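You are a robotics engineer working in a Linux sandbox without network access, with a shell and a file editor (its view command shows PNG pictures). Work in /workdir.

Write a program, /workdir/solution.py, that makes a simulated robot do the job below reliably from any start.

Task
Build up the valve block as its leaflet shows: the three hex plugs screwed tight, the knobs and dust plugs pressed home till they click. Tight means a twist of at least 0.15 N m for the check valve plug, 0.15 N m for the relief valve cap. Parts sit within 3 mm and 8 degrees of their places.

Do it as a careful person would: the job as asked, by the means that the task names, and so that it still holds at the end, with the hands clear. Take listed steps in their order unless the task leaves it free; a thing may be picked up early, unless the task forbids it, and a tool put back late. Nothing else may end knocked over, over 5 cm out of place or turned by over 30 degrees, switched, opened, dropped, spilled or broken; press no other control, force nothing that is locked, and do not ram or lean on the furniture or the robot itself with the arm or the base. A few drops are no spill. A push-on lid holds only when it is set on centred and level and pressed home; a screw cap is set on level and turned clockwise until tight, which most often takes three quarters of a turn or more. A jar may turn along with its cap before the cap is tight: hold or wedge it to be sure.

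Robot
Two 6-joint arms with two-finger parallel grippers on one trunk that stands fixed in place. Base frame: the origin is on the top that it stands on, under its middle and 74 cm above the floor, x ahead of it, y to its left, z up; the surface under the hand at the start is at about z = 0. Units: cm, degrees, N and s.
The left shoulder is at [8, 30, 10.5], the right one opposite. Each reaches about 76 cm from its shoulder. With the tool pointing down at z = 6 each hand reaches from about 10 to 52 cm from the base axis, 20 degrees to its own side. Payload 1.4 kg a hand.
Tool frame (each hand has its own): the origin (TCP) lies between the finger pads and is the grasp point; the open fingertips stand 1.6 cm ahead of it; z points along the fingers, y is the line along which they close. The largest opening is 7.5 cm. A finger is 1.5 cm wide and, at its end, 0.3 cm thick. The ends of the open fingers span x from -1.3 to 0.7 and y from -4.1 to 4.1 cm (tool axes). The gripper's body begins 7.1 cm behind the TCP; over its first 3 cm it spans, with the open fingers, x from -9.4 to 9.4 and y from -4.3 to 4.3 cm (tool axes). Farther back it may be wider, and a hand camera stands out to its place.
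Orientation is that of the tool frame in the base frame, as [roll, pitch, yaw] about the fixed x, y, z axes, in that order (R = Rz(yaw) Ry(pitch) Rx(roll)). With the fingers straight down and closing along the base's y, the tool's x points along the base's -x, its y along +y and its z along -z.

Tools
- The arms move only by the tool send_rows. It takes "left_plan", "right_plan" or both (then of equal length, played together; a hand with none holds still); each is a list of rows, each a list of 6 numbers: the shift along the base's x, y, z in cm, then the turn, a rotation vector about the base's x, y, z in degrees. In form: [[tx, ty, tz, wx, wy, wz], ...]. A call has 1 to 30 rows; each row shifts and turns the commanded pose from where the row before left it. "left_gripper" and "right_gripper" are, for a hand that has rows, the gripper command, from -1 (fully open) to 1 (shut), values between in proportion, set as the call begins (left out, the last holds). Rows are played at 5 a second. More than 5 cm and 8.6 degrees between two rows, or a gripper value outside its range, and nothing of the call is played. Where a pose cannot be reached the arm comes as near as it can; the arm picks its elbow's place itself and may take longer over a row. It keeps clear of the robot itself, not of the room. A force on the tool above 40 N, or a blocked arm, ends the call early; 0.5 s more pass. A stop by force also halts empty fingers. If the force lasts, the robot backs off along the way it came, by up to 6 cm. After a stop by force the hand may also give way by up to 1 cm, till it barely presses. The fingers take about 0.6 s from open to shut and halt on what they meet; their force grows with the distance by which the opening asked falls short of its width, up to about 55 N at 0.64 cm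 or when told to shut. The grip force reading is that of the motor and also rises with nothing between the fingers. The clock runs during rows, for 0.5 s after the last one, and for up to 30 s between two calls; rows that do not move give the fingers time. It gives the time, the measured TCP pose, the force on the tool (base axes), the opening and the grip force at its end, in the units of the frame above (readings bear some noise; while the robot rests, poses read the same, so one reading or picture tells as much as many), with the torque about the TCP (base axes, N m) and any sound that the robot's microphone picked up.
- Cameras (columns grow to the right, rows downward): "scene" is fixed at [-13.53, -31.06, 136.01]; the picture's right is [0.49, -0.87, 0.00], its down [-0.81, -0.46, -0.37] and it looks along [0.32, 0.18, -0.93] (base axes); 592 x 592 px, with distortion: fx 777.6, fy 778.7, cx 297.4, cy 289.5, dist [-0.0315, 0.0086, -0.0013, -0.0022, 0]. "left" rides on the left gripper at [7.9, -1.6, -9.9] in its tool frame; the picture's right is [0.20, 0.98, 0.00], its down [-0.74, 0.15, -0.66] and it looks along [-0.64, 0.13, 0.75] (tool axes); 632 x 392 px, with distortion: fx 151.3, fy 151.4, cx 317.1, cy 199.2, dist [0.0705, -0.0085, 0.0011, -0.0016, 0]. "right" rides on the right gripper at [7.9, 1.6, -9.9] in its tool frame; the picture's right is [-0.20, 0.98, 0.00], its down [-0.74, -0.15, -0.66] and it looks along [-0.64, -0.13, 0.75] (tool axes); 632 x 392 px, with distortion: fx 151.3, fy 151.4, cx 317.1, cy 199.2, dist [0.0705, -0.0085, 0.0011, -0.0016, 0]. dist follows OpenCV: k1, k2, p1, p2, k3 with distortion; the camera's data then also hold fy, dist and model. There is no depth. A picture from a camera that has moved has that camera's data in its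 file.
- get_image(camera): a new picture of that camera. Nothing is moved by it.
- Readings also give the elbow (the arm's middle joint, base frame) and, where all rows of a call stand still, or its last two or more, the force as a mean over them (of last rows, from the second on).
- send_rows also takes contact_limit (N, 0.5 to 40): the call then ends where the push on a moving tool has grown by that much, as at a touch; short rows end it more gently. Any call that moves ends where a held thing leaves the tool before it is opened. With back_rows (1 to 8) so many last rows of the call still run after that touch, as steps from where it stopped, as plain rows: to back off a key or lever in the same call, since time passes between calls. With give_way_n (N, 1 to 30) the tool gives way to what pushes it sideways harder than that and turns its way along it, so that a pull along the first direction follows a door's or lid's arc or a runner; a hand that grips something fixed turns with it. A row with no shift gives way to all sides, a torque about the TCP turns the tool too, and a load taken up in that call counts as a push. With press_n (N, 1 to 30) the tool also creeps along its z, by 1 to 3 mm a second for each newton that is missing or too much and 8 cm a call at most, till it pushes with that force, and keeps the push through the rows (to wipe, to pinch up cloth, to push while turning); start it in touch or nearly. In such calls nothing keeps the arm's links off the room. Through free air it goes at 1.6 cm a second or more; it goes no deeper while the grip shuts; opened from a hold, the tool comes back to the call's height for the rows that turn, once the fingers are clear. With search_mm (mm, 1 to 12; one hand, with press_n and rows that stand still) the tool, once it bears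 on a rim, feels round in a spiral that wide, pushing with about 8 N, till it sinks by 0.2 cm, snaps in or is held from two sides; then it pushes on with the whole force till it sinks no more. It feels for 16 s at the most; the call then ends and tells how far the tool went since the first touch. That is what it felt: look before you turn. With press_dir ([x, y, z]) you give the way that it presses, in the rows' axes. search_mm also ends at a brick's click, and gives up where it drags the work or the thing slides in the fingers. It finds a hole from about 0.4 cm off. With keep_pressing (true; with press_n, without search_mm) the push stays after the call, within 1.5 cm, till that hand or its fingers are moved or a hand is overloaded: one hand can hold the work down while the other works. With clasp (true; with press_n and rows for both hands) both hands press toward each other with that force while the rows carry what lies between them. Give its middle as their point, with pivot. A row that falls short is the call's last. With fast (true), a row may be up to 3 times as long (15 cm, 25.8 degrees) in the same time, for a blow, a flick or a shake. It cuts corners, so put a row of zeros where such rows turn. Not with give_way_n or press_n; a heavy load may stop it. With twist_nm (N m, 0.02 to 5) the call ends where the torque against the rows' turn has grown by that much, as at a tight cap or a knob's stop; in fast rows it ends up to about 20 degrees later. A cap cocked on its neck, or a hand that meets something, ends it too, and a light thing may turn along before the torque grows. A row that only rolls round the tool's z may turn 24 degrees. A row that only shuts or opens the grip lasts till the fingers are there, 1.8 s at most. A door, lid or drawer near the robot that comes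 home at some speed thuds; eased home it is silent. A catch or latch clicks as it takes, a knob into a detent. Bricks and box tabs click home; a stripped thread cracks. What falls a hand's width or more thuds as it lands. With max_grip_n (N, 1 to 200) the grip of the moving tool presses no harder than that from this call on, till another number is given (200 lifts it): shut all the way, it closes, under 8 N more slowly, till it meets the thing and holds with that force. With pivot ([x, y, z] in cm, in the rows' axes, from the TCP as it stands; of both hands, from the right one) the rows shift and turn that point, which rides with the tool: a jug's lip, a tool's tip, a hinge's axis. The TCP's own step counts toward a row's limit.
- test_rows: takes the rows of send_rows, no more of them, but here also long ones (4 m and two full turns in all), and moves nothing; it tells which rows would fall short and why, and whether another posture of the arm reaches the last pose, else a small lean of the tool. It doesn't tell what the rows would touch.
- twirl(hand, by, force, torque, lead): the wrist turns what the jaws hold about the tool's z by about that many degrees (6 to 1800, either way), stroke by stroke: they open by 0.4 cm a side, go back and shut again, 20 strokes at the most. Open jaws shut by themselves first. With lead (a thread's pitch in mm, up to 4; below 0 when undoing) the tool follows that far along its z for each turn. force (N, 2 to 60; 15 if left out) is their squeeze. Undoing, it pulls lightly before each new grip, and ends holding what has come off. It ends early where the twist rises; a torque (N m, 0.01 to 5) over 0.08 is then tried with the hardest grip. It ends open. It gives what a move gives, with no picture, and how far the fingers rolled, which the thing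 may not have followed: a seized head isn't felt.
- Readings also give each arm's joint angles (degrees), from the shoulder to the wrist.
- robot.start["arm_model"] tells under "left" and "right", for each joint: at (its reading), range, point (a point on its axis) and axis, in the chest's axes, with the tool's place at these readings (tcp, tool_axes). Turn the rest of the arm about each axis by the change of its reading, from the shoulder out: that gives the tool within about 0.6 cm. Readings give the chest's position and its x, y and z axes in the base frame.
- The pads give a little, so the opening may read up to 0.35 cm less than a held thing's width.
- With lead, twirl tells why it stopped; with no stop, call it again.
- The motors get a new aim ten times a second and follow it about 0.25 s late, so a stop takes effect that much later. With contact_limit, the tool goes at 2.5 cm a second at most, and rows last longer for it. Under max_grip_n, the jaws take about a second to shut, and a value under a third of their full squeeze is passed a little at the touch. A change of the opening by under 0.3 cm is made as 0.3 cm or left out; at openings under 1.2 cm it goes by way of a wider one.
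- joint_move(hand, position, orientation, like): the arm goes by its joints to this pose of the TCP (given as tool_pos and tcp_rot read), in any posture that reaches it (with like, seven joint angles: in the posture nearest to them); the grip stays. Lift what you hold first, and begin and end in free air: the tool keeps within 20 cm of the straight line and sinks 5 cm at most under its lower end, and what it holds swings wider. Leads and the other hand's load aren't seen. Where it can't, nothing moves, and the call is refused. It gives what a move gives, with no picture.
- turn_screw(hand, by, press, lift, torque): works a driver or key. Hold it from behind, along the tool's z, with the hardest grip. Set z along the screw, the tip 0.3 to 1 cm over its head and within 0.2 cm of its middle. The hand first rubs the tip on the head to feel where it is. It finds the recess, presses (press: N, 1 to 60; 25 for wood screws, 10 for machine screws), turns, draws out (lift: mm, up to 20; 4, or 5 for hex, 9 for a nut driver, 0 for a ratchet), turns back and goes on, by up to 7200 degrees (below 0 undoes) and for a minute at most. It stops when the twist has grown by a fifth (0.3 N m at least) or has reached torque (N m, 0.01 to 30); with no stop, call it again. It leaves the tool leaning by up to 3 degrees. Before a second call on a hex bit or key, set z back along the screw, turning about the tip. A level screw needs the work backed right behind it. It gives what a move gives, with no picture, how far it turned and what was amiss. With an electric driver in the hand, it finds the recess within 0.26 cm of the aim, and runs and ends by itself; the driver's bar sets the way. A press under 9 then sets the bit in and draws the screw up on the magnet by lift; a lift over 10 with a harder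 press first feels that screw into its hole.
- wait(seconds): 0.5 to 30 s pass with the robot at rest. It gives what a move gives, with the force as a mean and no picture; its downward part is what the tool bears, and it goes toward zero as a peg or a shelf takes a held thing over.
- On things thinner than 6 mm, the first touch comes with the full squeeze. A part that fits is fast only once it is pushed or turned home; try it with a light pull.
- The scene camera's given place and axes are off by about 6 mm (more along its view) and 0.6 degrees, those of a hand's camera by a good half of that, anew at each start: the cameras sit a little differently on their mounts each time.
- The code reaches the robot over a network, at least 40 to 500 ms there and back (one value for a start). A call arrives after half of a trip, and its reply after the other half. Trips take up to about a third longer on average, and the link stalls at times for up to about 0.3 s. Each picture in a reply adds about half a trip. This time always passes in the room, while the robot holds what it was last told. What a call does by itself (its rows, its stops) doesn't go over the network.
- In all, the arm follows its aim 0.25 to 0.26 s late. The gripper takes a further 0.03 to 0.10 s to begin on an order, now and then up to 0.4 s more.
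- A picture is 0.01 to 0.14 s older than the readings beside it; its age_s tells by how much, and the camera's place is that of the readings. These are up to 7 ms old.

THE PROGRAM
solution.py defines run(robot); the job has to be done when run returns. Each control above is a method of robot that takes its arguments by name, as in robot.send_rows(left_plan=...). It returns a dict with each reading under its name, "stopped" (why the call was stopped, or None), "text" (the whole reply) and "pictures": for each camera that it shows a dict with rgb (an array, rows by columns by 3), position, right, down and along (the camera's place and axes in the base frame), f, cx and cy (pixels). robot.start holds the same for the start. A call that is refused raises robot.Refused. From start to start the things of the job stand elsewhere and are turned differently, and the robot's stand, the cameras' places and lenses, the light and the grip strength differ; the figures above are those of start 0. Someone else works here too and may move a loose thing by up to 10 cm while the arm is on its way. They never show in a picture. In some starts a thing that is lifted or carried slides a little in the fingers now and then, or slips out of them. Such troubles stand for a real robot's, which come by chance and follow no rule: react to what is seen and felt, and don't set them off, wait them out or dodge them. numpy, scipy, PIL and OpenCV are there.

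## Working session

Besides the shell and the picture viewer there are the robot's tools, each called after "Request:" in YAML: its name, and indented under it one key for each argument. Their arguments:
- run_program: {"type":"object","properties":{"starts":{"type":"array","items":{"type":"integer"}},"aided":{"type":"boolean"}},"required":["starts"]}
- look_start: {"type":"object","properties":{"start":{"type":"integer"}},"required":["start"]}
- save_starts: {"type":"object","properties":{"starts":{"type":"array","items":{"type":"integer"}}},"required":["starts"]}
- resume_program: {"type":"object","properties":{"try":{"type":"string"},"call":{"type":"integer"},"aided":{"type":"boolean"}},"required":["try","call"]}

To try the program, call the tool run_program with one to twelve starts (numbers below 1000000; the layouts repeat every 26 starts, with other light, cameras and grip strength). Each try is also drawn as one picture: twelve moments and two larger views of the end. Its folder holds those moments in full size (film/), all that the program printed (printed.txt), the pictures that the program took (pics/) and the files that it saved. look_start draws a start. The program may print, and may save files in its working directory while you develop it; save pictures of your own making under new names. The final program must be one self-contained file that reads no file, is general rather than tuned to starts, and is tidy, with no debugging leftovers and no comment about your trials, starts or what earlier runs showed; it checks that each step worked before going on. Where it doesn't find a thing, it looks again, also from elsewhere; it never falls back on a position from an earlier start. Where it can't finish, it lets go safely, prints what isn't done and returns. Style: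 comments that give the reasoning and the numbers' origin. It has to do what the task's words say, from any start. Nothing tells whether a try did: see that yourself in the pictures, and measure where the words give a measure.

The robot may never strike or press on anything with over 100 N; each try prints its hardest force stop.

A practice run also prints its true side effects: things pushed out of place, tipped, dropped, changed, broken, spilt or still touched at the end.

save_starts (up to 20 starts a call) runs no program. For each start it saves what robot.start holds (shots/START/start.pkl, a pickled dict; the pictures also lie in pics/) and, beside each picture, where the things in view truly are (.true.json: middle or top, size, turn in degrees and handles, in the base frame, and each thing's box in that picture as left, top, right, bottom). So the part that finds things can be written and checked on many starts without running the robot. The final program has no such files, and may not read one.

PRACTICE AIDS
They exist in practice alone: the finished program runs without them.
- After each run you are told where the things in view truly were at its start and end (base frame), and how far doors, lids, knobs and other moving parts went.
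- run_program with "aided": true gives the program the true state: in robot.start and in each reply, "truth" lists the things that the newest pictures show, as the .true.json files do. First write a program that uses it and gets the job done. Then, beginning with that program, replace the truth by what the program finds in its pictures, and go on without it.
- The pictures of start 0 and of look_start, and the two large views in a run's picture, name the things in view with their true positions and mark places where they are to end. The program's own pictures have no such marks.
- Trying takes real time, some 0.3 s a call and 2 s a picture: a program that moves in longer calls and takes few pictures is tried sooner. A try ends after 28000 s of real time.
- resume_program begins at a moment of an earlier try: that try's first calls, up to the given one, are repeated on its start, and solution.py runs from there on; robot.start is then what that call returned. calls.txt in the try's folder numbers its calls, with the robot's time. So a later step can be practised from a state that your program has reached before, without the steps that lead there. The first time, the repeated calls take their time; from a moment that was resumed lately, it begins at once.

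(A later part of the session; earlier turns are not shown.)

```bash
cd /workdir && cat src/55_find.py
```

```text
# ---------------------------------------------------------------------------------------------
# Finding the trays, the leaflet and the loose parts
# ---------------------------------------------------------------------------------------------

GREYS = ("steel", "black", "rubber")
SPOOL_HOLE = np.array([8.7, 0.0, 0.0])  # in a tray's frame
PEGS = [np.array([x, y, 0.0]) for x in (-8.7, 2.9) for y in (6.2, -6.2)]


def alike(first, second):
    """Whether two colours can be taken for each other."""
    return first == second or {first, second} <= set(GREYS)


def best_of(find):
    return max(find.values(), key=lambda part: part.gain)


def bench_tint(views, block):
    """The bare bench's hue in one camera's views, taken before and behind the block."""
    spots = block.point(list(product((-15, -13, -11, 10, 12, 14), range(-14, 15, 2), [-TOP])))
    samples = []
    for view in views:
        pixels = view.pixel(spots[view.holds(spots)])
        samples.append(lookup(log_colours(view.rgb), pixels[lookup(view.hidden, pixels) == 0]))
    return np.median(np.vstack(samples), axis=0)[:2]


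class Plan:
    """A colour map of all views, laid on a level plane and seen from above."""

    STEP = 0.4

    def __init__(self, room, views, colour, height):
        self.corner = np.array([4.0, room.block.origin[1] - 50])
        x, y = np.meshgrid(np.arange(0, 58, self.STEP), np.arange(0, 120, self.STEP))
        points = np.stack([x + self.corner[0], y + self.corner[1], np.full(x.shape, height)], -1)
        total, self.weight = np.zeros(x.shape), np.zeros(x.shape)
        for view in views:
            way = points - view.eye
            pixels = view.pixel(points)
            seen = (view.holds(points) & (lookup(view.hidden, pixels) == 0)
                    & ~room.behind_block(view.eye, points, 0.3))
            weight = seen * (way[..., 2] * 400 / norm(way) ** 3) ** 2
            total += weight * lookup(colour_map(view, colour), pixels)
            self.weight += weight
        self.values = total / (self.weight + 1e-9)

    def best_fit(self, points, signs, low, high, headings):
        """The place and heading at which the map is high at some points and low at the others."""
        signed = np.where(self.weight > 0.003, self.values - 0.5, 0).astype(np.float32)
        first, last = ((np.array(end) - self.corner) / self.STEP for end in (low, high))
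        best = (-np.inf,)
        for heading in headings:
            cells = np.round((points @ turn([0, 0, heading]).T)[:, :2] / self.STEP).astype(int)
            half = np.abs(cells).max(0)
            kernel = np.zeros(2 * half[::-1] + 1, np.float32)
            np.add.at(kernel, tuple((cells + half).T[::-1]), signs)
            score = cv2.filter2D(signed, -1, kernel, borderType=cv2.BORDER_CONSTANT)
            score = score[int(first[1]):int(last[1]), int(first[0]):int(last[0])]
            cell = np.array(np.unravel_index(score.argmax(), score.shape)[::-1]) + first.astype(int)
            best = max(best, (score.max(), *(cell * self.STEP + self.corner), heading))
        return best[1:]


def tray_outline(half):
    outline = Outline()
    for side in (0, 1):
        normal, along = np.eye(3)[side], np.eye(3)[1 - side]
        run = np.linspace(-1, 1, 30)[:, None] * (half[1 - side] - 0.6) * along + TRAY_TOP * UP
        for sign in (-1, 1):
            outline.add(run + sign * half[side] * normal, along, sign * normal, "wood")
    return outline


def fit_tray(views, half, place):
    """A tray as a box, its edges fitted to all views from a rough place (x, y, heading)."""
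    outline, place = tray_outline(half), np.array(place, float)

    def posed(trial):
        return outline.posed(np.r_[trial[:2], 0], turn([0, 0, trial[2]]))

    for reach in (6, 3, 2):
        now, edges = posed(place), []
        for view in views:
            found, normal, contrast = now.search(view, reach)
            use = (view.holds(now.points) & (lookup(view.hidden, found) == 0) & (contrast > 0.06)
                   & (norm(now.points - view.eye) < 36))
            if use.any():
                edges.append((view, use, found[use], normal[use]))

        def misfit(trial):
            points = posed(trial).points
            return np.concatenate([(trial - place) * 0.3] + [
                ((view.pixel(points[use]) - found) * normal).sum(1)
                for view, use, found, normal in edges])

        place = least_squares(misfit, place, loss="cauchy", f_scale=reach / 3).x
    return np.r_[place[:2], 0], turn([0, 0, place[2]]), half


def find_furniture(room, views):
    """Puts the three trays and the two leaflets into the room."""
    y = room.block.origin[1]
    wood, trays = Plan(room, views, "wood", TRAY_TOP), []
    for half, low, high in ((TRAY_HALF, 15, 36), (TRAY_HALF, -40, -15), (KIT_HALF, 46, 62)):
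        outline = tray_outline(half)
        gaps = np.array([-2.0, -1.2, -0.4, 0.4, 1.2, 2.0])
        points = outline.points + gaps[:, None, None] * outline.outward
        place = wood.best_fit(points.reshape(-1, 3), np.repeat(-np.sign(gaps), len(outline.points)),
                              (18, y + low), (44, y + high), np.arange(-24, 25, 2))
        trays.append(fit_tray(views, half, place))
    room.trays, (middle, axes, half) = trays[:2], trays[2]
    # The other kit's parts are low along its near side, with tall shafts farther off.
    room.kit = [trays[2], (middle, axes, np.r_[half[:2] - 0.7, 4.0]),
                (middle + axes @ [0, 7, 0], axes, np.array([half[0], 6.0, 10.5]))]
    gaps = np.array([-2.0, -1.2, -0.4, 0.4, 1.2, 2.0])
    foot = np.array([[gap, side, 0] for gap in gaps for side in np.linspace(-20.5, 20.5, 60)])
    place = Plan(room, views, "pale", 0.0).best_fit(foot, np.sign(foot[:, 0]), (38, y - 14),
                                                    (58, y + 14), np.arange(-16, 17, 1))
    room.leaflets = [room.board(*place, 22.0), room.board(middle[0] + 15, middle[1] + 22, 0, 26.0)]
    room.surveyed = True


class Finder:
    """Keeps the room's list of loose parts true to the pictures.

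    A find is a spot where something lies, with the best reading of it for each kind it may be.
    """

    def __init__(self, room):
        self.room = room
        self.finds = []
        self.loose = {kind: kind.count for kind in KINDS}
        self.blanks = []  # spots at which the fingers have got nothing
        self.emptied = []  # spots from which a spool has been taken

    def blanks_at(self, part):
        return sum(norm(part.centre - spot) < 1.5 for spot in self.blanks)

    def share_out(self):
        """Gives the kinds that are still loose to the finds that they fit best."""
        slots = [kind for kind, count in self.loose.items() for _ in range(count)]
        worth = np.array([[find[kind].gain * find[kind].match if kind in find else 0
                           for kind in slots] for find in self.finds], float)
        worth = worth.reshape(len(self.finds), len(slots))
        for row, find in zip(worth, self.finds):
            row *= 0.5 ** self.blanks_at(best_of(find))
        self.room.parts = [self.finds[i][slots[j]] for i, j
                           in zip(*linear_sum_assignment(worth, maximize=True)) if worth[i, j] > 0]

    def patches(self, views, centre, level, colour, half, most=3, skip=None):
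        """Cuts of the views that show a place best, with what cannot be told there blanked."""
        grey = colour in GREYS and level < TOP - 0.5
        probes = centre + np.vstack([np.zeros(3), 0.7 * circle(6)])
        worth = []
        for view in views:
            way = centre - view.eye
            if norm(way) < 40 and view.holds(centre, 3):
                clear = 1 - self.room.unclear(view, probes, level, grey).mean()
                if clear > 0.5:
                    worth.append((clear / norm(way), view))
        patches = []
        for _, view in sorted(worth, key=lambda pair: -pair[0])[:most]:
            patch = Patch(view, centre, half, 0.12, level > TOP - 0.5)
            coarse = self.room.unclear(view, patch.points[::2, ::2], level, grey)
            patch.known *= 1 - cv2.resize(coarse.astype(np.float32), patch.known.shape)
            for part in self.room.parts + self.room.tall():
                way = part.centre - view.eye
                near = norm(np.cross(unit(way), patch.ray)) * patch.range < half + part.kind.length
                if part is not skip and near and (alike(part.kind.colour, colour)
                                                  or norm(way) < patch.range):
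                    patch.hide(part)
            patches.append(patch)
        return patches

    def identify(self, views, spot, level, kinds, skip=None):
        """For each of these kinds that may lie at a spot, the pose that fits the views best."""
        half = max(np.hypot(kind.length / 2, kind.radius) for kind in kinds) + 0.6
        patches = self.patches(views, np.r_[spot[:2], level + 1.1], level, kinds[0].colour, half,
                               skip=skip)
        find, shifts = {}, square(1.0, 0.1)
        # Parts mostly stand upright, so in far views any other pose has to fit clearly better.
        handicap = 0.96 if sum(patch.range < 21 for patch in patches) > 2 else 0.93

        def ranked(kind, axes, patches):
            parts = [Part(kind, np.r_[spot[:2], level + kind.depth(axis)], axis) for axis in axes]
            parts = [best_place(patches, part, shifts, True) for part in parts]
            return sorted(parts, key=lambda part: -part.gain * (part.axis[2] > 0.99 or handicap))

        for kind in kinds if patches else ():
            likely = [part.axis for part in ranked(kind, kind.resting_axes(), patches[:2])[:6]]
            pose, *rivals = ranked(kind, likely + [UP] * (0 in kind.rests), patches)
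            if abs(pose.axis[2]) < 0.99:
                pose = ranked(kind, turn(np.outer(range(-15, 16, 5), UP)) @ pose.axis, patches)[0]
            part = best_place(patches, pose, square(0.3, 0.1))
            part.doubtful = any(rival.gain > 0.87 * pose.gain for rival in rivals
                                if abs(rival.axis[2] - part.axis[2]) > 0.1)
            if self.room.bears(part):
                find[kind] = part
        best = max([part.gain for part in find.values()], default=0)
        return {kind: part for kind, part in find.items()
                if part.gain > 0.6 * best and part.match > max(kind.least, 0.2)}

    def locate(self, views, part, reach=1.0, most=3):
        """A part whose height and axis are known, at the level shift that fits the views best."""
        half = np.hypot(part.kind.length / 2, part.kind.radius) + 0.3
        patches = self.patches(views, part.centre, self.room.level(part.centre), part.kind.colour,
                               half, most, part)
        if not patches:
            return Part(part.kind, part.centre, part.axis)
        return best_place(patches, part, square(reach, reach / 15))

    def shows(self, view, part):
        """Whether nothing keeps a view from showing a part that lies there."""
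        return bool(self.patches([view], part.centre, self.room.level(part.centre),
                                 part.kind.colour, 0.0, skip=part))

    def missing(self, kind, match=0.0):
        """How many loose parts of a kind have not been found, with a match above that."""
        return self.loose[kind] - sum(part.kind is kind and part.match > match
                                      for part in self.room.parts)

    def forget(self, part):
        self.finds = [find for find in self.finds if part not in find.values()]
        self.share_out()

    def find_hole(self, knob, views):
        """Tips a knob to where a view shows its hole, the only mark on it; tells if one does.

        The hole is darker than the ball beside it and inward of it, also when it is seen at the
        very rim. Its brightness is lower by a logarithm of 0.4 to 1.5, a shadow's by less.
        """
        level, options = self.room.level(knob.centre), [(0.42, None)]
        aside = square(1.0, 0.04)[:, :2]
        aside = aside[(norm(aside) < 0.985) & (norm(aside) > 0.01), None]
        facing = np.sqrt(1 - norm(aside) ** 2)[..., None]
        beside, inward = circle(8)[:, :1] * unit(aside) @ [[0, 1], [-1, 0]], circle(8)[:, 1:2]
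        hole = KNOB.waist * aside + 0.22 * (beside - inward * facing * unit(aside))
        ball = (KNOB.waist * aside + 0.68 * beside - inward * (0.3 + 0.38 * facing) * unit(aside))
        ball = (ball * np.minimum(1, KNOB.waist / norm(ball))[..., None])[:, :5]
        for patch in self.patches(views, knob.centre, level, "black", 2.0, 6, knob):
            middle = best_place([patch], knob, square(0.8, 0.1)).at(KNOB.waist)
            light = log_colours(patch.cut(patch.view.rgb))[..., 2]
            inner, outer = (sample(light, patch.project(middle + spots @ patch.plane))
                            for spots in (hole, ball))
            depth = np.sort(outer, 1)[:, :2].mean(1) - inner.mean(1)
            if patch.range < 28:
                options.append((depth.max(),
                                (facing * patch.ray - aside @ patch.plane)[depth.argmax(), 0]))
        axis = max(options, key=lambda option: option[0])[1]
        if axis is not None:
            knob.tip(axis)
            if not knob.perched:
                knob.centre[2], knob.perched = level + KNOB.depth(axis), True
        return axis is not None

    def recheck(self, part, views):
        """What fresh views make of a known part: the part anew, or None where it is gone.

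        It is placed as the first view shows it. One view alone can only put it in doubt.
        """
        old = next(find for find in self.finds if part in find.values())
        level, known = part.foot if part.views else self.room.level(part.centre), views + part.views
        if part.perched:
            found = self.locate(views, part)
            found.perched = True
            find = {part.kind: found} if found.seen else {}
        else:
            kinds = [kind for kind in self.wanted() if alike(kind.colour, part.kind.colour)]
            kinds = list(dict.fromkeys([part.kind] + kinds))
            find = self.identify(views, part.centre, level, kinds, part)
            if find and norm((best_of(find).centre - part.centre)[:2]) < 0.8 and part.views:
                find = self.identify(known, part.centre, level, kinds, part)
            else:
                known = views
        # A spool mirrors its tray so well that only the fingers can tell that it is gone.
        hidden = part.kind is SPOOL and part.perched and self.blanks_at(part) < 2
        if not find and (len(views) == 1 or hidden):
            part.doubtful = True
            return part
        self.finds = [other for other in self.finds if other is not old] + [find] * bool(find)
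        self.share_out()
        for fresh in find.values():
            if fresh in self.room.parts:
                if fresh.kind is KNOB:
                    fresh.doubtful = not self.find_hole(fresh, known)
                found = self.locate(views[:1], fresh, 0.6)
                fresh.centre = found.centre if found.seen else fresh.centre
                return fresh
        return None

    def in_hand(self, arm, view):
        """The held part as the hand's own camera shows it.

        Between the pads it cannot be off to the side. Its height was felt, so a shift across
        the line of sight is more likely a level one.
        """
        held, kind, axes = arm.load, arm.load.kind, arm.pose()[1]
        patch = Patch(arm.in_tool(view), held.centre, np.hypot(kind.length / 2, kind.radius), 0.08)
        patch.known *= 1 - patch.cut(np.float32(hand_mask(arm, arm.width, 1)))
        way = unit((axes @ np.cross(patch.ray, [0, 1, 0]) * [8, 8, 1]) @ axes * [1, 0, 1])
        shifts = (square(0.7, 0.03) @ axes if kind in RINGS
                  else np.outer(np.linspace(-0.7, 0.7, 71), way))
        return best_place([patch], held, shifts)

    def sticks_out(self, view, kind, bore, radius):
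        """Whether a part's colour shows round a bore's opening, and not only down in it."""
        for patch in self.patches([view], bore, TOP, kind.colour, 1.5):
            rim = bore + (radius + 0.05) * circle(20)
            outside = patch.known * (1 - patch.shrunk(patch.paint(patch.canvas(), rim, 100)))
            return (patch.cut(colour_map(view, kind.colour)) * outside > 0.55).sum() > 9
        return False

    def seeds(self, view):
        """Spots (colour, place, level) at which the view shows something of a part's size."""
        # Grey parts would merge with the block and the leaflet where they show next to them.
        rays = view.ray(np.stack(np.meshgrid(*(np.arange(0.5, size, 2) for size in view.size)), -1))
        grey = np.any([meets_box(view.eye, rays, np.inf, middle, axes, half + 0.25)
                       for middle, axes, half in self.room.leaflets + self.room.body()], axis=0)
        grey = cv2.resize(np.uint8(grey), view.size, interpolation=cv2.INTER_NEAREST)
        for colour in ("red", "blue", "green", "yellow", "black", "steel"):
            mask = np.uint8((colour_map(view, colour) > 0.55)
                            & (view.hidden + grey * (colour in GREYS) == 0))
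            _, _, stats, centres = cv2.connectedComponentsWithStats(mask)
            for area, pixel in zip(stats[1:, cv2.CC_STAT_AREA], centres[1:]):
                if not 8 <= area < 4000:
                    continue
                rays = view.ray(pixel + np.array([[0, 0], [1, 0], [0, 1]]))
                solid = norm(np.cross(rays[1] - rays[0], rays[2] - rays[0]))
                for level in (0.0, FOOT_HALF[2], TRAY_TOP):
                    spot = view.ground(pixel, level + 1.1)
                    size = area * solid * norm(spot - view.eye) ** 2
                    if (0.35 < size < 18 and norm(spot - view.eye) < 36 and spot[0] > -2
                            and level in self.room.level(spot + 1.3 * circle(6))
                            and not self.off_limits(spot)
                            and not self.room.unclear(view, spot[None], level, colour in GREYS)[0]):
                        yield colour, spot, level

    def off_limits(self, spot):
        return any(box_distance(spot * [1, 1, 0], *box) < 0
                   for box in self.room.kit[:1] + self.room.leaflets)

    def explained(self, view, colour, spot):
        """Whether a sure find of that colour lies on the view's ray through a spot."""
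        ray = unit(spot - view.eye)
        known = [part for part in map(best_of, self.finds) if part.match > part.kind.sure]
        for part in known + self.room.fitted:
            aside = norm(np.cross(part.balls()[:, :3] - view.eye, ray)).min()
            if alike(part.kind.colour, colour) and aside < part.kind.radius + 0.2:
                return True
        return False

    def wanted(self):
        """The kinds that may lie about. Spools and O-rings leave their trays only by accident."""
        return [kind for kind in KINDS if self.loose[kind] > sum(
            part.kind is kind and part.perched and not self.blanks_at(part)
            for part in self.room.parts)]

    def discover(self, views):
        """Adds the things that the views show and the list does not hold yet."""
        wanted, tried = self.wanted(), []
        for view in views:
            for colour, spot, level in self.seeds(view):
                kinds = [kind for kind in wanted if alike(kind.colour, colour)]
                if kinds and not self.explained(view, colour, spot) and not any(
                        norm(spot - entry[2]) < 0.7 and alike(colour, entry[1]) for entry in tried):
                    tried.append((view, colour, spot, self.identify(views, spot, level, kinds)))
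        tried = [entry for entry in tried if entry[3]]
        tried.sort(key=lambda entry: -best_of(entry[3]).gain * best_of(entry[3]).match)
        for view, colour, spot, find in tried:
            if not self.explained(view, colour, spot):
                near = [other for other in self.finds if best_of(find).clashes(best_of(other))]
                if near:  # another reading of what lies there
                    near[0].update({**find, **near[0]})
                else:
                    self.finds.append(find)
        self.share_out()

    def look_on_block(self, views, kind):
        """Tries a kind all over the block's top, with all that belongs there blanked out.

        The block's own edges score up to 0.4 in several views, and more in a single one.
        """
        block = self.room.block
        for view in views:
            for hole, radius in HOLES:
                fill_hull(view.hidden, view.pixel(block.point(hole) + radius * circle(16)))
            self.room.blank_out(view, view.hidden, self.room.tall())
        finds = [self.identify(views, block.point([x, y, 0]), TOP, [kind])
                 for x in np.linspace(-3.8, 3.8, 5) for y in np.linspace(-10.4, 10.4, 12)]
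        finds = [find for find in finds
                 if find and find[kind].gain > 0.6 and len(find[kind].views) > 1]
        if finds:
            self.finds.append(max(finds, key=lambda find: find[kind].gain))
            self.share_out()
        return bool(finds)

    def look_in_trays(self, views, thorough):
        """Spools stand in a hole of their tray, and O-rings hang on its pegs.

        After a thorough look, a spool counts as there even unseen: it is too tall to overlook.
        """
        places = [(SPOOL, SPOOL_HOLE, 0.6)] + [(kind, peg, 2.6) for peg in PEGS for kind in RINGS]
        for (middle, axes, _), (kind, place, foot) in product(self.room.trays, places):
            part = Part(kind, middle + axes @ place + (foot + kind.length / 2) * UP)
            if any(norm(part.centre - spot) < 1.5 for spot in self.emptied + [
                    find[kind].centre for find in self.finds if kind in find]):
                continue
            found = self.locate(views, part, 0.8) if kind in self.wanted() else part
            if found.match > max(kind.least, 0.15):
                part = found
            elif kind is SPOOL and thorough:
                part.gain = part.match = 0.15
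            if part.match:
                part.perched = True
                self.finds.append({kind: part})
        self.share_out()
```

```bash
cd /workdir && cat src/40_parts.py
```

```text
# ---------------------------------------------------------------------------------------------
# The parts, and how they show in a picture
# ---------------------------------------------------------------------------------------------


def arc(radius, centre, low, high, steps=9):
    """Rings (height, radius) of a ball's zone between two latitudes."""
    angle = np.radians(np.linspace(low, high, steps))
    return list(zip(centre + radius * np.sin(angle), radius * np.cos(angle)))


def stack(*drums):
    """Cylinders (top, radius) that stand on each other."""
    feet = [0] + [top for top, _ in drums]
    return [[(foot, radius), (top, radius)] for foot, (top, radius) in zip(feet, drums)]


def coil(radius, length):
    return dict(pieces=stack((length, radius)), rests=(0, 90), reversible=True, waist=length / 2,
                hole=[(0, radius - 0.2), (length, radius - 0.2)], faint=0.35)


def torus(radius):
    cord = arc(0.28, 0.28, -90, 90, 5)
    return dict(pieces=[[(z, radius - 0.3 + r) for z, r in cord]], rests=(0,), reversible=True,
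                hole=[(z, radius - 0.3 - r) for z, r in cord], waist=0.28, width=0.5, faint=0.3,
                least=0.28, squeeze=14)


class Kind:
    """A kind of part. All are round: convex pieces, each given by rings (height, radius).

    Heights count from the part's lower end as it is built in. rests are the tilts of its axis
    at which it can lie on a level surface. The pads take it at its waist; while it stands, the
    fingertips go down to its hem, if it has one, as what is below that goes into the block.
    faint is the share of its silhouette that may fail to show its colour. From the match least
    it counts as seen where it is expected, and from sure anywhere: shadows and marks match by
    up to 0.4, and so does polished steel.
    """

    def __init__(self, name, colour, count, pieces, rests, waist, hem=None, hole=(),
                 reversible=False, faint=0.5, least=0.1, sure=0.42, squeeze=30, width=None):
        self.name, self.colour, self.count = name, colour, count
        self.pieces = [np.array(piece, float) for piece in pieces]
        self.rings = np.vstack(self.pieces)
        self.hole = np.array(hole, float)
        self.length, self.radius = self.rings.max(0)
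        self.rests, self.reversible = rests, reversible
        self.faint, self.least, self.sure = faint, least, sure
        self.waist, self.hem, self.squeeze = waist, hem, squeeze
        self.width = width or 2 * max(np.interp(waist, *piece.T, left=0, right=0)
                                      for piece in self.pieces)

    def depth(self, axis):
        """How far the part reaches below its middle when its axis points that way."""
        rise = np.asarray(axis)[..., 2:]
        return ((self.length / 2 - self.rings[:, 0]) * rise
                + self.rings[:, 1] * np.sqrt(np.maximum(1 - rise ** 2, 0))).max(-1)

    def resting_axes(self):
        axes = []
        for tilt in np.radians(self.rests):
            count = 1 if np.sin(tilt) < 0.01 else 12
            around = circle(count)[:6 if self.reversible else None]
            axes += list(np.sin(tilt) * around + np.cos(tilt) * UP)
        return axes


BALL = Kind("steel ball", "steel", 2, [arc(0.95, 0.95, -90, 90)], (0,), 0.95, faint=0.35, sure=0.3)
POPPET = Kind("relief poppet", "yellow", 1, [[(0, 0.55), (0.6, 1.15), (1.8, 1.15)]],
              (0, 46, 90, 180), 1.2, 0.95)
CHECK_SPRING = Kind("check spring", "yellow", 2, hem=1.3, **coil(0.9, 2.0))
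RELIEF_SPRING = Kind("relief spring", "red", 1, hem=1.5, **coil(1.1, 2.7))
CHECK_RING = Kind("check valve o-ring", "rubber", 2, **torus(1.65))
RELIEF_RING = Kind("relief valve o-ring", "green", 1, **torus(1.85))
CHECK_PLUG = Kind("check valve plug", "steel", 2, stack((1.3, 0.95), (1.5, 1.8), (2.7, 1.45)),
                  (0, 55, 109, 180), 2.1, 1.75, faint=0.4)
RELIEF_CAP = Kind("relief valve cap", "yellow", 1, stack((1.3, 1.15), (1.5, 2.0), (3.2, 1.65)),
                  (0, 55, 103, 180), 2.4, 1.95)
RETURN_SPRING = Kind("return spring", "blue", 2, hem=1.15, **coil(0.7, 2.2))
SPOOL = Kind("valve spool", "steel", 2,
             stack((1.1, 0.78), (1.7, 0.45), (2.6, 0.78), (3.2, 0.45), (4.2, 0.78), (4.8, 0.45),
                   (6.55, 0.78), (7.7, 0.36)), (90,), 5.5, 4.6, faint=0.3, least=0.06, sure=0.1)
KNOB = Kind("spool knob", "black", 2, [arc(1.4, 1.1, -52, 90)], (0,), 1.1, squeeze=50)
DUST_PLUGS = {
    colour: Kind(f"{colour} dust plug", colour, 1, stack((1.0, 0.72), (1.2, 1.2), (2.3, 0.84)),
                 (0, 64, 108, 180), 1.8, 1.45, squeeze=40)
    for colour in PORTS}
KINDS = [BALL, POPPET, CHECK_SPRING, RELIEF_SPRING, CHECK_RING, RELIEF_RING, CHECK_PLUG, RELIEF_CAP,
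         RETURN_SPRING, SPOOL, KNOB, *DUST_PLUGS.values()]
RINGS = (CHECK_RING, RELIEF_RING)
SCREWED = (RELIEF_CAP, CHECK_PLUG)
CLICKED = (KNOB, *DUST_PLUGS.values())


def across(axis):
    """Two unit vectors square to an axis and to each other."""
    first = unit(np.cross(axis, [1.0, 0, 0] if abs(axis[0]) < 0.8 else [0, 1.0, 0]))
    return np.array([first, np.cross(axis, first)])


def tilt_of(axis):
    return np.degrees(np.arccos(np.clip(np.asarray(axis)[..., 2], -1, 1)))


class Part:
    """A part by its middle and its axis, in the base frame or, while held, in the tool frame."""

    ROUND = circle(20)[:, :2]

    def __init__(self, kind, centre, axis=UP):
        self.kind = kind
        self.centre, self.axis = np.array(centre, float), unit(np.array(axis, float))
        # What the pictures said of it: the views, its score in them and the share of a full one.
        self.views, self.gain, self.match = [], 0.0, 0.0
        self.doubtful = False  # another pose would fit them nearly as well
        self.perched = False  # in a hole or on a peg, which fixes its height and its axis

    @property
    def lodged(self):
        """Whether it is stuck in the mouth of its bore, where it leans by an unknown angle."""
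        return self.perched and self.kind not in (SPOOL, KNOB, *RINGS)

    @property
    def seen(self):
        return self.match > self.kind.least

    def at(self, height):
        """The point of its axis at that height above its lower end."""
        return self.centre + (np.asarray(height)[..., None] - self.kind.length / 2) * self.axis

    @property
    def foot(self):
        """The height of its lowest point."""
        return self.centre[2] - self.kind.depth(self.axis)

    def points(self, rings):
        spokes = self.ROUND @ across(self.axis)
        return self.at(rings[:, 0])[:, None] + rings[:, 1, None, None] * spokes

    def posed(self, origin, axes):
        return Part(self.kind, origin + axes @ self.centre, axes @ self.axis)

    def seen_from(self, origin, axes):
        return self.posed(-axes.T @ origin, axes.T)

    def tip(self, axis):
        """Turns it about its waist."""
        self.centre = self.at(self.kind.waist) + (self.kind.length / 2 - self.kind.waist) * axis
        self.axis = axis

    def clashes(self, other):
        """Whether two parts would take up the same room, beyond the errors of their places."""
        reach = sum(min(part.kind.radius, part.kind.length / 2) for part in (self, other))
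        return norm(self.centre - other.centre) < max(1.2, reach - 0.6)

    def rods(self):
        return [(self.at((piece[0, 0] + piece[-1, 0]) / 2), self.axis, piece[:, 1].max(),
                 (piece[-1, 0] - piece[0, 0]) / 2) for piece in self.kind.pieces]

    def balls(self):
        radius = min(self.kind.radius, self.kind.length / 2)
        heights = np.linspace(radius, self.kind.length - radius, 2 + int(self.kind.length / 2))
        centres = self.at(heights)
        if self.kind in RINGS:
            centres = self.points(np.array([[radius, self.kind.radius - radius]]))[0, ::2]
        return np.c_[centres, np.full(len(centres), radius)]


def grown(image, size):
    return cv2.dilate(image, cv2.getStructuringElement(cv2.MORPH_ELLIPSE, (size, size)))


def log_colours(rgb):
    """Red over green, green over blue, and brightness, as logarithms."""
    red, green, blue = cv2.split(np.log(cv2.GaussianBlur(np.float32(rgb), (0, 0), 0.6) + 6))
    return cv2.merge([red - green, green - blue, green])


def surroundings(image):
    """The median over some 50 pixels of an image with values from 0 to 5.6."""
    coarse = cv2.resize(image * 45, None, fx=0.25, fy=0.25, interpolation=cv2.INTER_AREA)
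    median = cv2.medianBlur(np.clip(coarse + 0.5, 0, 255).astype(np.uint8), 13)
    return cv2.resize(median.astype(np.float32), image.shape[::-1]) / 45


def colour_map(view, colour):
    """How surely each pixel has that colour, from 0 to 1.

    Hues count from the bench's brown in the same camera, which takes out the colour cast.
    Against that brown, wood is 0.1 yellower and anything grey has 0.45 less of both ratios.
    """
    if "maps" not in view.cache:
        warm, sunny, light = cv2.split(log_colours(view.rgb) - np.float32([*view.arm.tint, 0]))

        def trimmed(hue, excess):
            """A blurred edge lies where a channel's excess, not its ratio, is down to half."""
            excess = np.maximum(excess, 0) * np.exp(light)
            return grown(hue, 5) * ramp(excess / (grown(excess, 5) + 1), 0.2, 0.6)

        yellow = trimmed(ramp(sunny - 0.8 * warm, 0.25, 0.55) * ramp(warm, -0.35, -0.2),
                         0.9 - np.exp(-sunny))
        maps = dict(red=trimmed(ramp(warm, 0.2, 0.5), np.exp(warm) - 1.05),
                    blue=trimmed(ramp(-sunny, 0.4, 0.65), np.exp(-sunny) - 1),
                    green=trimmed(np.minimum(ramp(-warm, 0.1, 0.35), ramp(sunny, -0.05, 0.1))
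                                  * (1 - yellow), 1 - np.exp(warm)), yellow=yellow)
        # The fringe of a blue or green part passes through grey.
        plain = 1 - grown(np.maximum(maps["blue"], maps["green"]), 7)
        pale = -warm - sunny
        sheen = np.clip(surroundings(pale + 2) - 2, -0.05, 0.14)
        grey = ramp(pale - 0.8 * sheen, 0.06, 0.28) * plain
        lighter = light - surroundings(light)
        dark = ramp(-lighter, 0.3, 0.8) * plain * ramp(pale, -0.3, -0.05)
        groove = cv2.morphologyEx(light, cv2.MORPH_BLACKHAT, np.ones((9, 9), np.uint8))
        groove = ramp(groove, 0.15, 0.5) * plain * ramp(pale, -0.3, -0.1)
        maps.update(black=np.maximum(grey * (1 - ramp(lighter, 0.1, 0.5)), dark),
                    rubber=np.maximum(groove, dark),
                    steel=grey * ramp(lighter, -0.8, -0.4),
                    pale=ramp(pale, 0.08, 0.25), wood=ramp(sunny, -0.02, 0.12))
        view.cache["maps"] = {name: np.uint8(255 * values) for name, values in maps.items()}
    return view.cache["maps"][colour] / np.float32(255)


def slopes(image):
    """Squared slopes of an image, over all its channels: with the angle doubled, and in size."""
    x, y = (np.atleast_3d(cv2.Sobel(image, cv2.CV_32F, *way, scale=1 / 8))
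            for way in ((1, 0), (0, 1)))
    return (x * x - y * y).sum(2), 2 * (x * y).sum(2), (x * x + y * y).sum(2)


class Patch:
    """A small, straight-on, undistorted cut of a view round a point, to hold parts against.

    A part scores by its colour inside its silhouette and by edges along its outlines. Against
    the block, which is grey itself, steel has only its edges, and a knob must be darker than it.
    """

    SLACK = 11  # cells by which a part is shifted about
    BAND = 0.5  # a cm of outline counts as much as this many square cm of colour

    def __init__(self, view, centre, half, step, on_block=False):
        self.view, self.step, self.on_block = view, step, on_block
        self.range = norm(centre - view.eye)
        self.ray = (centre - view.eye) / self.range
        self.plane = across(self.ray)
        self.half = int(half / step) + self.SLACK
        grid = np.arange(-self.half, self.half + 1) * step
        self.points = centre + np.stack(np.meshgrid(grid, grid), -1) @ self.plane
        self.pixels = view.pixel(self.points).astype(np.float32)
        self.known = view.holds(self.points, 1).astype(np.float32)
        self.evidence = {}

    def cut(self, image):
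        return cv2.remap(image, self.pixels, None, cv2.INTER_LINEAR,
                         borderMode=cv2.BORDER_REPLICATE)

    def project(self, points):
        way = points - self.view.eye
        scale = self.range / self.step / (way @ self.ray)
        return (way @ self.plane.T) * scale[..., None] + self.half

    def canvas(self):
        """A blank sheet three times as fine as the patch."""
        return np.zeros(3 * np.array(self.known.shape), np.uint8)

    def corners(self, points):
        """Points on a canvas, as OpenCV takes them."""
        return np.round((self.project(points) * 3 + 1) * 16).astype(np.int32)

    def paint(self, canvas, points, shade):
        hull = cv2.convexHull(self.corners(points).reshape(-1, 2))
        return cv2.fillConvexPoly(canvas, hull, shade, cv2.LINE_8, 4)

    def shrunk(self, canvas):
        return cv2.resize(canvas, self.known.shape, interpolation=cv2.INTER_AREA) / np.float32(100)

    def drawing(self, part):
        """A part with its sides at 1 and the end faces that show at 2."""
        kind, canvas = part.kind, self.canvas()
        order = 1 if part.axis @ self.ray < 0 else -1
        for piece in kind.pieces[::order]:
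            points = part.points(piece)[::order]
            self.paint(canvas, points, 100)
            if len(piece) < 5:  # the other pieces are rounded
                self.paint(canvas, points[-1], 200)
        if len(kind.hole):
            points = part.points(kind.hole)[::order]
            self.paint(canvas, points[-1], 100)
            canvas *= np.maximum.reduce([self.paint(np.ones_like(canvas), ring, 0)
                                         for ring in points])
        return self.shrunk(canvas)

    def gleam(self, part):
        """Where polished steel looks grey as it mirrors the room above, and not the brown bench."""
        canvas = self.canvas()
        for piece in part.kind.pieces[::1 if part.axis @ self.ray < 0 else -1]:
            points = part.points(np.vstack([piece[0] * [1, 0], piece, piece[-1] * [1, 0]]))
            beside = np.roll(points, -1, 1)
            facets = np.vstack(np.stack([points[:-1], beside[:-1], beside[1:], points[1:]], 2))
            normals = unit(np.cross(facets[:, 2] - facets[:, 0], facets[:, 3] - facets[:, 1]))
            facing = normals @ self.ray
            lit = (facing < 0) & ((self.ray - 2 * facing[:, None] * normals) @ self.view.up > 0.1)
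            self.paint(canvas, points, 0)
            for facet in self.corners(facets[lit]):
                cv2.fillConvexPoly(canvas, facet, 100, cv2.LINE_8, 4)
        return self.shrunk(canvas)

    def hide(self, part):
        self.known *= 1 - grown(np.minimum(self.drawing(part), 1), 5)

    def clues(self, kind):
        """What each cell adds if it is inside the part, or on an outline that runs either way."""
        if "edges" not in self.evidence:
            along, slant, size = slopes(log_colours(self.cut(self.view.rgb)))
            scale = grown(size, 5) + (0.35 * self.step) ** 2
            sure = 1 - grown(1 - self.known, 3)
            self.evidence["edges"] = [along / scale * sure, slant / scale * sure, -0.15 * sure]
        if kind not in self.evidence:
            share = self.cut(colour_map(self.view, kind.colour))
            if self.on_block and kind is KNOB:
                light = log_colours(self.cut(self.view.rgb))[..., 2]
                share *= ramp(np.percentile(light, 90) - light, 0.2, 0.5)
            share = (share - kind.faint) * self.known
            self.evidence[kind] = cv2.merge([share] + self.evidence["edges"]) * self.step ** 2
        return self.evidence[kind]

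    def evenness(self):
        """What each cell adds if it is on a flat end face, which is lit alike all over."""
        if "even" not in self.evidence:
            size = slopes(log_colours(self.cut(self.view.rgb))[..., 2])[2]
            self.evidence["even"] = (0.7 - 2 * size / (size + (0.5 * self.step) ** 2)) * (
                1 - grown(1 - self.known, 3)) * self.step ** 2
        return self.evidence["even"]

    def scores(self, part, faces):
        """The part's score at each shift by whole cells, and the most that it could score.

        Its faces tell its poses apart, but not it from the bare bench, so they count on demand.
        """
        kind = part.kind
        drawing = self.drawing(part)
        coloured = self.gleam(part) * (not self.on_block) if kind.colour == "steel" else drawing
        along, slant, size = slopes(cv2.GaussianBlur(drawing, (0, 0), 0.5))
        weight = self.BAND / self.step * np.minimum(np.sqrt(size), 0.4) / (size + 1e-6)
        shape = cv2.merge([np.minimum(coloured, 1), along * weight, slant * weight, size * weight])
        inner = slice(self.SLACK, -self.SLACK)
        most = (shape * self.known[..., None]).sum((0, 1)) @ [1 - kind.faint, 0, 0, 0.5]
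        scores = cv2.matchTemplate(self.clues(kind), shape[inner, inner], cv2.TM_CCORR)
        if faces:
            face = np.float32((drawing > 1.9) & (grown(size, 3) < 0.003))
            scores += cv2.matchTemplate(self.evenness(), face[inner, inner], cv2.TM_CCORR)
        return scores, most * self.step ** 2


def best_place(patches, part, shifts, faces=False):
    """The part, moved by that one of the shifts at which it scores best in all patches."""
    total, most = np.zeros(len(shifts)), 1e-3
    for patch in patches:
        scores, full = patch.scores(part, faces)
        if len(patches) > 1:  # views from far apart agree only to about 0.2 cm
            scores = (scores + 2 * grown(scores, 5)) / 3
        moves = patch.project(part.centre + shifts) - patch.project(part.centre) + patch.SLACK
        total += map_coordinates(scores, moves.T[::-1], order=3, mode="nearest")
        most += full
    found = Part(part.kind, part.centre + shifts[total.argmax()], part.axis)
    found.views = [patch.view for patch in patches]
    found.gain, found.match = total.max() / len(patches), total.max() / most
    return found


def square(half, step):
    """Level shifts that fill a square."""
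    steps = np.arange(-half, half + step / 2, step)
    return np.array([[x, y, 0] for x in steps for y in steps])
```

```bash
cd /workdir && cat src/60_look.py; cat dev/job.py | head -120
```

```text
# ---------------------------------------------------------------------------------------------
# Getting about and getting one's bearings
# ---------------------------------------------------------------------------------------------


def aimed(heading, tilt=0.0, roll=0.0):
    """Tool axes: turned about the vertical, the fingertips tilted away from the hand's camera."""
    heading, tilt, roll = (np.asarray(angle, float)[..., None] for angle in (heading, tilt, roll))
    return turn(heading * UP) @ turn(tilt * [0, -1, 0]) @ turn(roll * [1, 0, 0]) @ DOWN


class Bench:
    """The two arms in their room: how they get about, and how they find out where they are."""

    def __init__(self, robot):
        self.robot = robot
        self.arms = [Arm(robot, "left"), Arm(robot, "right")]
        self.room = Room(self.arms)
        self.sightings = []
        self.views = []
        self.able = []  # the arms that are calibrated

    @property
    def block(self):
        return self.room.block

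    def travel(self, arm, goal, opening=None, rest=4):
        """Takes an arm to a posture by a clear way, with the other arm folded away.

        An arm that is held up backs off the way it came, and keeps away from there.
        """
        for other in self.arms:
            if other is not arm and not other.folded and goal is not arm.home:
                self.travel(other, other.home, rest=1)
        for _ in range(3):
            path = np.vstack([arm.joints, self.room.route(arm, goal, max(arm.width, opening or 0))])
            if arm.follow(path[1:], speed=15 if arm.load else 25, rest=rest, opening=opening):
                return
            arm.snags.append(arm.joints)
            way = np.vstack([np.linspace(*leg, 12, endpoint=False) for leg in zip(path, path[1:])])
            away = length(way, arm.joints)
            back = way[:away.argmin() + 1][::-1]
            arm.follow(back[:1 + (length(back, arm.joints) < 7).sum()], speed=10, free=False)
            if length(goal, arm.snags[-1]) < 4:
                break
        raise Trouble(f"the {arm.hand} arm did not get there")

    def view_from(self, arm, goal):
        """A picture from that posture or, if the arm cannot get there, from where it is."""
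        with suppress(Trouble):
            self.travel(arm, goal, WIDE)
        return self.snap(arm)

    def snap(self, arm):
        """A hand's picture, with what its own hand and the rest of the robot hide in it."""
        return self.furnish(arm.picture())

    def furnish(self, view):
        view.hidden = hand_mask(view.arm, view.opening)
        bulks = [[column[4 * (arm is view.arm):] for column in arm.bulk()] for arm in self.arms]
        mast = [np.outer([0, 4, 8, 12, 16, 20], UP), np.array([5.6, 5.6, 3.5, 3.5, 3.5, 3.5])]
        view.bulk = [np.concatenate(column) for column in zip(mast, *bulks)]
        return view

    def lookouts(self, arm, low, high, count=500, heights=(12, 16)):
        """Random postures in free air, with the TCP over that part of the bench."""
        random = self.room.random
        points = np.c_[random.uniform(low, high, (count, 2)), random.uniform(*heights, count)]
        outward = np.degrees(np.arctan2(*(points - arm.base).T[1::-1]))
        axes = turn(outward[:, None] * UP) @ turn(random.uniform(0, 30, (count, 1)) * [0, -1, 0])
        axes = axes @ aimed(random.uniform(-105, 105, count), 0, random.uniform(-8, 8, count))
        joints, reached = arm.solve(points, axes)
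        joints = joints[reached]
        return joints[self.room.clearance(arm, joints, WIDE) > 1.5] if len(joints) else joints

    def sight(self, view, reaches=(4, 2.5, 1.5), spread=(0.15, 0.4)):
        """Fits a hand's view to the block, and learns from it. None if the block is not seen."""
        fitted, agree, share = self.block.fit(view, view.hidden, reaches, spread)
        if agree < 60 or share < 0.5:
            return None
        self.sightings.append((view.arm, view.motors, self.block.local(fitted.eye),
                               self.block.axes.T @ fitted.axes))
        return fitted

    def fitted_view(self, view):
        """A view with its camera's pose fitted to the block, if it shows enough of that."""
        arm, hidden = view.arm, view.hidden.copy()
        self.room.blank_out(view, hidden, self.room.tall() + (
            [arm.load.posed(*arm.pose())] if arm.load else []))
        fitted, agree, share = self.block.fit(view, hidden)
        return fitted if agree >= 40 and share > 0.4 else view

    def align(self, arm, point):
        """Corrects the arm by a look at the block, for that point near the hand."""
        view = self.snap(arm)
        fitted = self.fitted_view(view)
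        arm.correct(fitted.eye + fitted.axes @ view.axes.T @ (point - view.eye) - point)
        return fitted

    def find_mount(self, arm):
        views = []
        for opening in (WIDE, 0.0, 2.8):
            arm.hold(5, opening)
            views.append(arm.picture())
        fit_mount(arm, views)

    def calibrate_arm(self, arm):
        """Looks at the block from six unlike postures and fits the joints' offsets to that."""
        middle = self.block.origin[:2]
        postures = self.lookouts(arm, middle - [16, 22], middle + [12, 22], 900)
        hidden = hand_mask(arm, WIDE)
        worth = np.array([self.block.in_sight(view, hidden).sum()
                          / max(norm(view.eye - self.block.origin), 17) ** 2
                          for view in map(arm.view_from, postures)])
        if (worth > 0.2).sum() < 6:
            return False
        postures = postures[worth >= max(0.2, np.sort(worth)[-40:][0])]
        visited, good = [arm.joints], 0
        for _ in range(12):
            apart = np.min([norm((postures - joints) * [1, 1, 1, 1, 1, 0.4])
                            for joints in visited], axis=0)
            goal = postures[apart.argmax() if good else apart.argmin() if len(visited) == 1
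                            else self.room.random.integers(len(postures))]
            visited.append(goal)
            view = self.view_from(arm, goal)
            self.views.append(view)
            if not (good and self.sight(view, (7, 5, 3, 2, 1.5), (0.5, 1.0))):
                found = spot_block(view, hidden)
                if found is None:
                    continue
                block, fitted = found
                self.sightings.append((arm, view.motors, block.local(fitted.eye),
                                       block.axes.T @ fitted.axes))
            calibrate(self.arms, self.block, self.sightings)
            good += 1
            if good == 6:
                break
        return good >= 3

    def find_block(self):
        """The block, roughly: from the pictures at hand, or else by looking about."""
        found = spot_block(View(self.robot.start["pictures"]["scene"]))
        for attempt in range(16):
            if found:
                return found[0]
            arm = self.arms[attempt % 2]
            postures = self.lookouts(arm, [14, -40], [30, 40], 200)
            target = [26, (0, -10, 10, -25, -20, 25, 30, -35)[attempt // 2], TOP]
            hidden = hand_mask(arm, WIDE)
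            probe = Block(*target[:2], 0)
            worth = [probe.in_sight(view, hidden).sum() / max(norm(view.eye - target), 24) ** 2
                     for view in map(arm.view_from, postures)]
            found = spot_block(self.view_from(arm, postures[np.argmax(worth)]), hidden)
        raise Trouble("the block was not found")

    def bearings(self):
        for arm in self.arms:
            self.find_mount(arm)
        self.room.block = self.find_block()
        for arm in sorted(self.arms, key=lambda arm: norm(arm.base - self.block.origin)):
            if self.calibrate_arm(arm):
                self.able.append(arm)
        for view in self.views:
            view.eye, view.axes = view.arm.camera(view.motors + view.arm.offsets)
        for arm in self.able:
            arm.tint = bench_tint([view for view in self.views if view.arm is arm], self.block)
        self.views = [view for view in self.views if view.arm in self.able]
        for view in self.views:
            view.cache.clear()

    @staticmethod
    def preview(arm, joints, hidden):
        """What the hand's camera would see from a posture, with only its own hand in the way."""
        view = arm.view_from(joints)
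        view.hidden, view.bulk = hidden, ((), ())
        return view

    def ground_seen(self, view, cells):
        """Which cells, 1 cm over what parts stand on, a view shows from near and steeply enough.

        Once the furniture is known, grey parts there would also have to stand out against it.
        """
        way = cells - view.eye
        good = view.holds(cells, 12) & (norm(way) < 33) & (-way[:, 2] > 0.55 * norm(way))
        good &= lookup(view.hidden, view.pixel(cells)) == 0
        good &= ~self.room.behind_block(view.eye, cells, 0.2)
        for height in np.unique(cells[good, 2]) if self.room.surveyed else ():
            these = good & (cells[:, 2] == height)
            probes = cells[these, None] + np.outer([0, 1], UP)
            good[these] = ~self.room.unclear(view, probes, height - 1, grey=True).any(1)
        return good

    def survey(self, middle=None, radius=np.inf, views=()):
        """Yields new views till they and the given ones show that part of the bench."""
        x, y = np.meshgrid(np.arange(2, 58 if self.room.surveyed else 52, 1.5),
                           np.arange(-47, 43, 1.5) + self.block.origin[1])
        cells = np.c_[x.ravel(), y.ravel(), np.zeros(x.size)]
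        cells[:, 2] = self.room.level(cells) + 1
        cells = cells[box_distance(cells, *self.room.body()[0]) > 0.8]
        cells = cells[cells[:, 2] < TRAY_TOP + 2]
        if middle is None:
            cells = cells[cells[:, 0] > 4]
        else:
            cells = cells[norm((cells - middle)[:, :2]) < radius]
        for arm in self.arms:
            cells = cells[norm(cells - arm.base) > 6]
        if not len(cells):
            return
        unseen = np.ones(len(cells), bool)
        for view in views:
            unseen &= ~self.ground_seen(view, cells)
        nearest = np.array([norm(cells - arm.base) for arm in self.able]).argmin(0)
        for arm in sorted(self.able, key=lambda arm: -norm(arm.joints - arm.home)):
            own = nearest == self.able.index(arm)
            if (own & unseen).sum() < 3:
                continue
            hidden, spots = hand_mask(arm, WIDE, 8), cells[own, :2]
            postures = self.lookouts(arm, spots.min(0) - 10, spots.max(0) + 10, 800)
            sees = np.array([self.ground_seen(self.preview(arm, joints, hidden), cells)
                             for joints in postures]).reshape(-1, len(cells))
            while (gain := (sees & unseen & own).sum(1)).max(initial=0) >= 3:
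                best = (gain / (norm(postures - arm.joints) + 300)).argmax()
                view = self.view_from(arm, postures[best])
                unseen &= ~(self.ground_seen(view, cells) | sees[best])
                yield view

    def look_at(self, part, unlike=()):
        """A near view of a part from a free posture, if possible from another side than these.

        A knob's hole may be anywhere round it, and shows up to 72 degrees off the line of sight.
        """
        level, grey = self.room.level(part.centre), part.kind.colour in GREYS
        probes = part.centre + np.vstack([np.zeros(3), part.kind.radius * circle(6)])
        earlier = unit(np.reshape([view.eye for view in unlike], (-1, 3)) - part.centre)
        sides = unit(np.vstack([circle(24) + rise * UP for rise in (0.3, -0.1, -0.6)]))
        sides, options = sides[(sides @ earlier.T < 0.3).all(1)], []
        for arm in self.able:
            hidden = hand_mask(arm, WIDE, 6)
            for joints in self.lookouts(arm, part.centre[:2] - 14, part.centre[:2] + 14, 300,
                                        (4.5 if part.kind is KNOB else level + 5, 14)):
                view = self.preview(arm, joints, hidden)
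                way = view.eye - part.centre
                if view.holds(probes, 25).all():
                    clear = 1 - self.room.unclear(view, probes, level, grey).mean()
                    fresh = norm(unit(way) - earlier).min(initial=0.8)
                    if part.kind is KNOB:
                        fresh = (sides @ unit(way) > 0.3).sum() / 10
                    options.append((clear ** 3 * (0.3 + fresh) / max(norm(way), 15), arm, joints))
        if not options:
            raise Trouble(f"there is no view of the {part.kind.name}")
        return self.view_from(*max(options, key=lambda option: option[0])[1:])
# ---- tracing of the real job (dev only)
Grip.__new__.__defaults__=(0,0,0,0)
def _t(p,name,lim=99):
    T=[t for t in (_STATE['truth'] or []) if name.endswith(t['name'])]
    t=min(T,key=lambda t:norm(p-t['centre'])) if T else None
    return t if t is not None and norm(p-t['centre'])<lim else None
def _s(x):
    if isinstance(x,Part): return f"<{x.kind.name} {np.round(x.centre,2)} t{tilt_of(x.axis):.0f} g{x.gain:.1f} m{x.match:.2f}>"
    if isinstance(x,Arm): return x.hand
    if isinstance(x,Seat): return f"[{x.kind.name} {x.bore[1]:+.1f}]"
    if isinstance(x,Grip): return f"grip({x.arm.hand} tilt {tilt_of(-x.axes[:,2]):.0f} op {x.opening:.1f} direct {x.direct} askew {x.askew} risk {x.risk:.1f} left {x.left:.0f} q {np.round(x.joints[0])})"
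    if isinstance(x,View): return f"pic{getattr(x,'number','')}"
    if isinstance(x,Kind): return x.name
    if isinstance(x,(tuple,list)): return ' '.join(_s(y) for y in x[:6])
    if isinstance(x,np.ndarray): return str(np.round(x,2)) if x.size<=3 else ''
    return str(x)[:120]
def _trace(cls,name,after=None,before=None,quiet=False):
    f=cls.__dict__.get(name)
    if f is None: return
    def g(self,*a,**k):
        if before: before(self,*a)
        try: r=f(self,*a,**k)
        except Trouble as e:
            if not hasattr(e,'seen'): note('  !!',name,type(e).__name__,e); e.seen=1
            raise
        except Exception as e:
            if not hasattr(e,'seen'): note('  !! BUG',name,type(e).__name__,e,_tb.format_exc()[-700:].replace('\n',' // ')); e.seen=1
            raise
        x=after(self,r,*a) if after else ''
        if not quiet: note('  '+name,_s(a),'->',_s(r),'|',x if x is not None else '')
        return r
    setattr(cls,name,g)
def _vs(part):
    t=part and _t(part.centre,part.kind.name,12)
    return t and f"truth-belief {np.round(t['centre']-part.centre,2)} tilt {t['tilt']}"
def _held(job,arm,err=0):
    if arm.load is None: return ''
    p,A=arm.pose(); c=arm.load.posed(p,A).centre+err; t=_t(c,arm.load.kind.name,4)
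    return f"pic{_STATE['pics']} w {arm.width} "+(f"truth-belief(tool) {np.round((t['centre']-c)@A,2)} tilt {t['tilt']}" if t else '')
_snap=Bench.snap
def _sn(self,arm):
    v=_snap(self,arm); _LASTV[0]=v; d=_VIEWS[-1]
    d.update(load=None if arm.load is None else (arm.load.kind.name,arm.load.centre.copy(),arm.load.axis.copy()),why=[f.name for f in _tb.extract_stack()[-7:-1] if f.name!='g'],
             parts=[(p.kind.name,p.centre.copy(),p.axis.copy(),p.perched) for p in self.room.parts],fitted=[(p.kind.name,p.centre.copy()) for p in self.room.fitted],seat=_STATE.get('seat'))
    return v
Bench.snap=_sn
def _fit0(job,seat):
    _STATE['seat']=(seat.kind.name,seat.bore); note('FIT',_s(seat),'cpu',round(_time.process_time()))
    if SNAPS: save(job,_s(seat))
def _fit1(job,r,seat):
    t=_t(seat.part().centre,seat.kind.name,5); return f"pic{_STATE['pics']} "+(f"truth {np.round(t['centre']-seat.part().centre,2)} tilt {t['tilt']}" if t else 'no truth')
_trace(Job,'fit',_fit1,_fit0)
_trace(Job,'tighten',lambda j,r,seat:(j.snap(max(j.arms,key=lambda a:norm(a.joints-a.home))) and _fit1(j,r,seat)))
_trace(Job,'is_tight',lambda j,r,arm:(j.twist(arm),arm.width))
def _again(j,arm): return f' local {np.round(arm.local,2)}'
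_inh=Finder.in_hand; _LASTV=[0]
_trace(Job,'hover',lambda j,r,arm,seat:_held(j,arm)+_again(j,arm))
_trace(Handler,'touch'); _trace(Job,'over'); _trace(Job,'centre_ring'); _trace(Job,'ring_offset',lambda j,r,arm,seat:_fit1(j,r,seat)); _trace(Job,'has_dropped'); _trace(Handler,'take_stock',before=lambda j,*a:note('  STOCK'),quiet=True); _trace(Handler,'examine')
_loc=Finder.locate
def _lo(f,views,part,*a):
    r=_loc(f,views,part,*a)
    if _tb.extract_stack()[-2].name in('take',): note('    look',_s(r),'shift',r and r.centre-part.centre,_vs(r))
    return r
Finder.locate=_lo
_trace(Job,'lower'); _trace(Job,'press_home'); _trace(Job,'recover',before=lambda j,*a:note('  RECOVER'),quiet=True)
_trace(Handler,'plan_grip',quiet=True); _trace(Handler,'set_down'); _trace(Handler,'search',before=lambda j,*a:note('  SEARCH',_s(a)))
_trace(Handler,'take',lambda j,r,grip,*a:_held(j,grip.arm)); _trace(Bench,'look_at'); _trace(Bench,'travel',quiet=True); _trace(Handler,'fetch',quiet=True)
_trace(Finder,'recheck',lambda f,r,part,view:str(_vs(r or part))+(' DOUBT' if r and r.doubtful else ''))
_trace(Finder,'find_hole',lambda f,r,k,v:k.axis); _trace(Handler,'plan_rest')
_trace(Finder,'in_hand',lambda f,r,arm,*a:f"shift {np.round(r.centre-arm.load.centre,2)}")
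_trace(Arm,'push',lambda a,r,*x:(a.load.posed(*a.pose()).at(0).round(2).tolist(),a.reply[a.hand+'_wrist_force'],a.reply.get('heard'),a.width))
_h=Job.height; _HC=[0]
def _hh(arm):
    r=_h(arm)
    if _HC[0]!=_STATE['calls'] and _tb.extract_stack()[-2].name!='press_home': note('    height',r,arm.load.posed(*arm.pose()).at(0),arm.reply[arm.hand+'_wrist_force'],arm.reply.get('heard') or '')
    _HC[0]=_STATE['calls']; return r
Job.height=staticmethod(_hh)
_send=Arm.send
def _sd(self,*a,**k):
    try: return _send(self,*a,**k)
    finally:
        r=self.reply
        if r['stopped'] and 'torque grew' not in r['stopped'] or 'out of reach' in r['text']: note('    STOP',self.hand,r['stopped'],[l for l in r['text'].split('\n') if 'reach' in l])
        if r.get('heard'): note('    heard',r['heard'])
Arm.send=_sd
SNAPS=True
def _prep(job,r): 
    keep(job); note('block',job.block.origin,'able',[a.hand for a in job.able],'cpu',round(_time.process_time()))
    for p in job.room.parts: note('   ',_s(p))
_trace(Job,'prepare',_prep,quiet=True)
def _main(robot):
    if 'RESUME' in globals():
        job=load(robot,*RESUME); keep(job)
        try: job.build(); print('built')
        except Trouble as e: print('Not done:',e)
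        job.stand_back()
    elif 'MODE' in globals(): MODE(robot)
    else: _run(robot)
```

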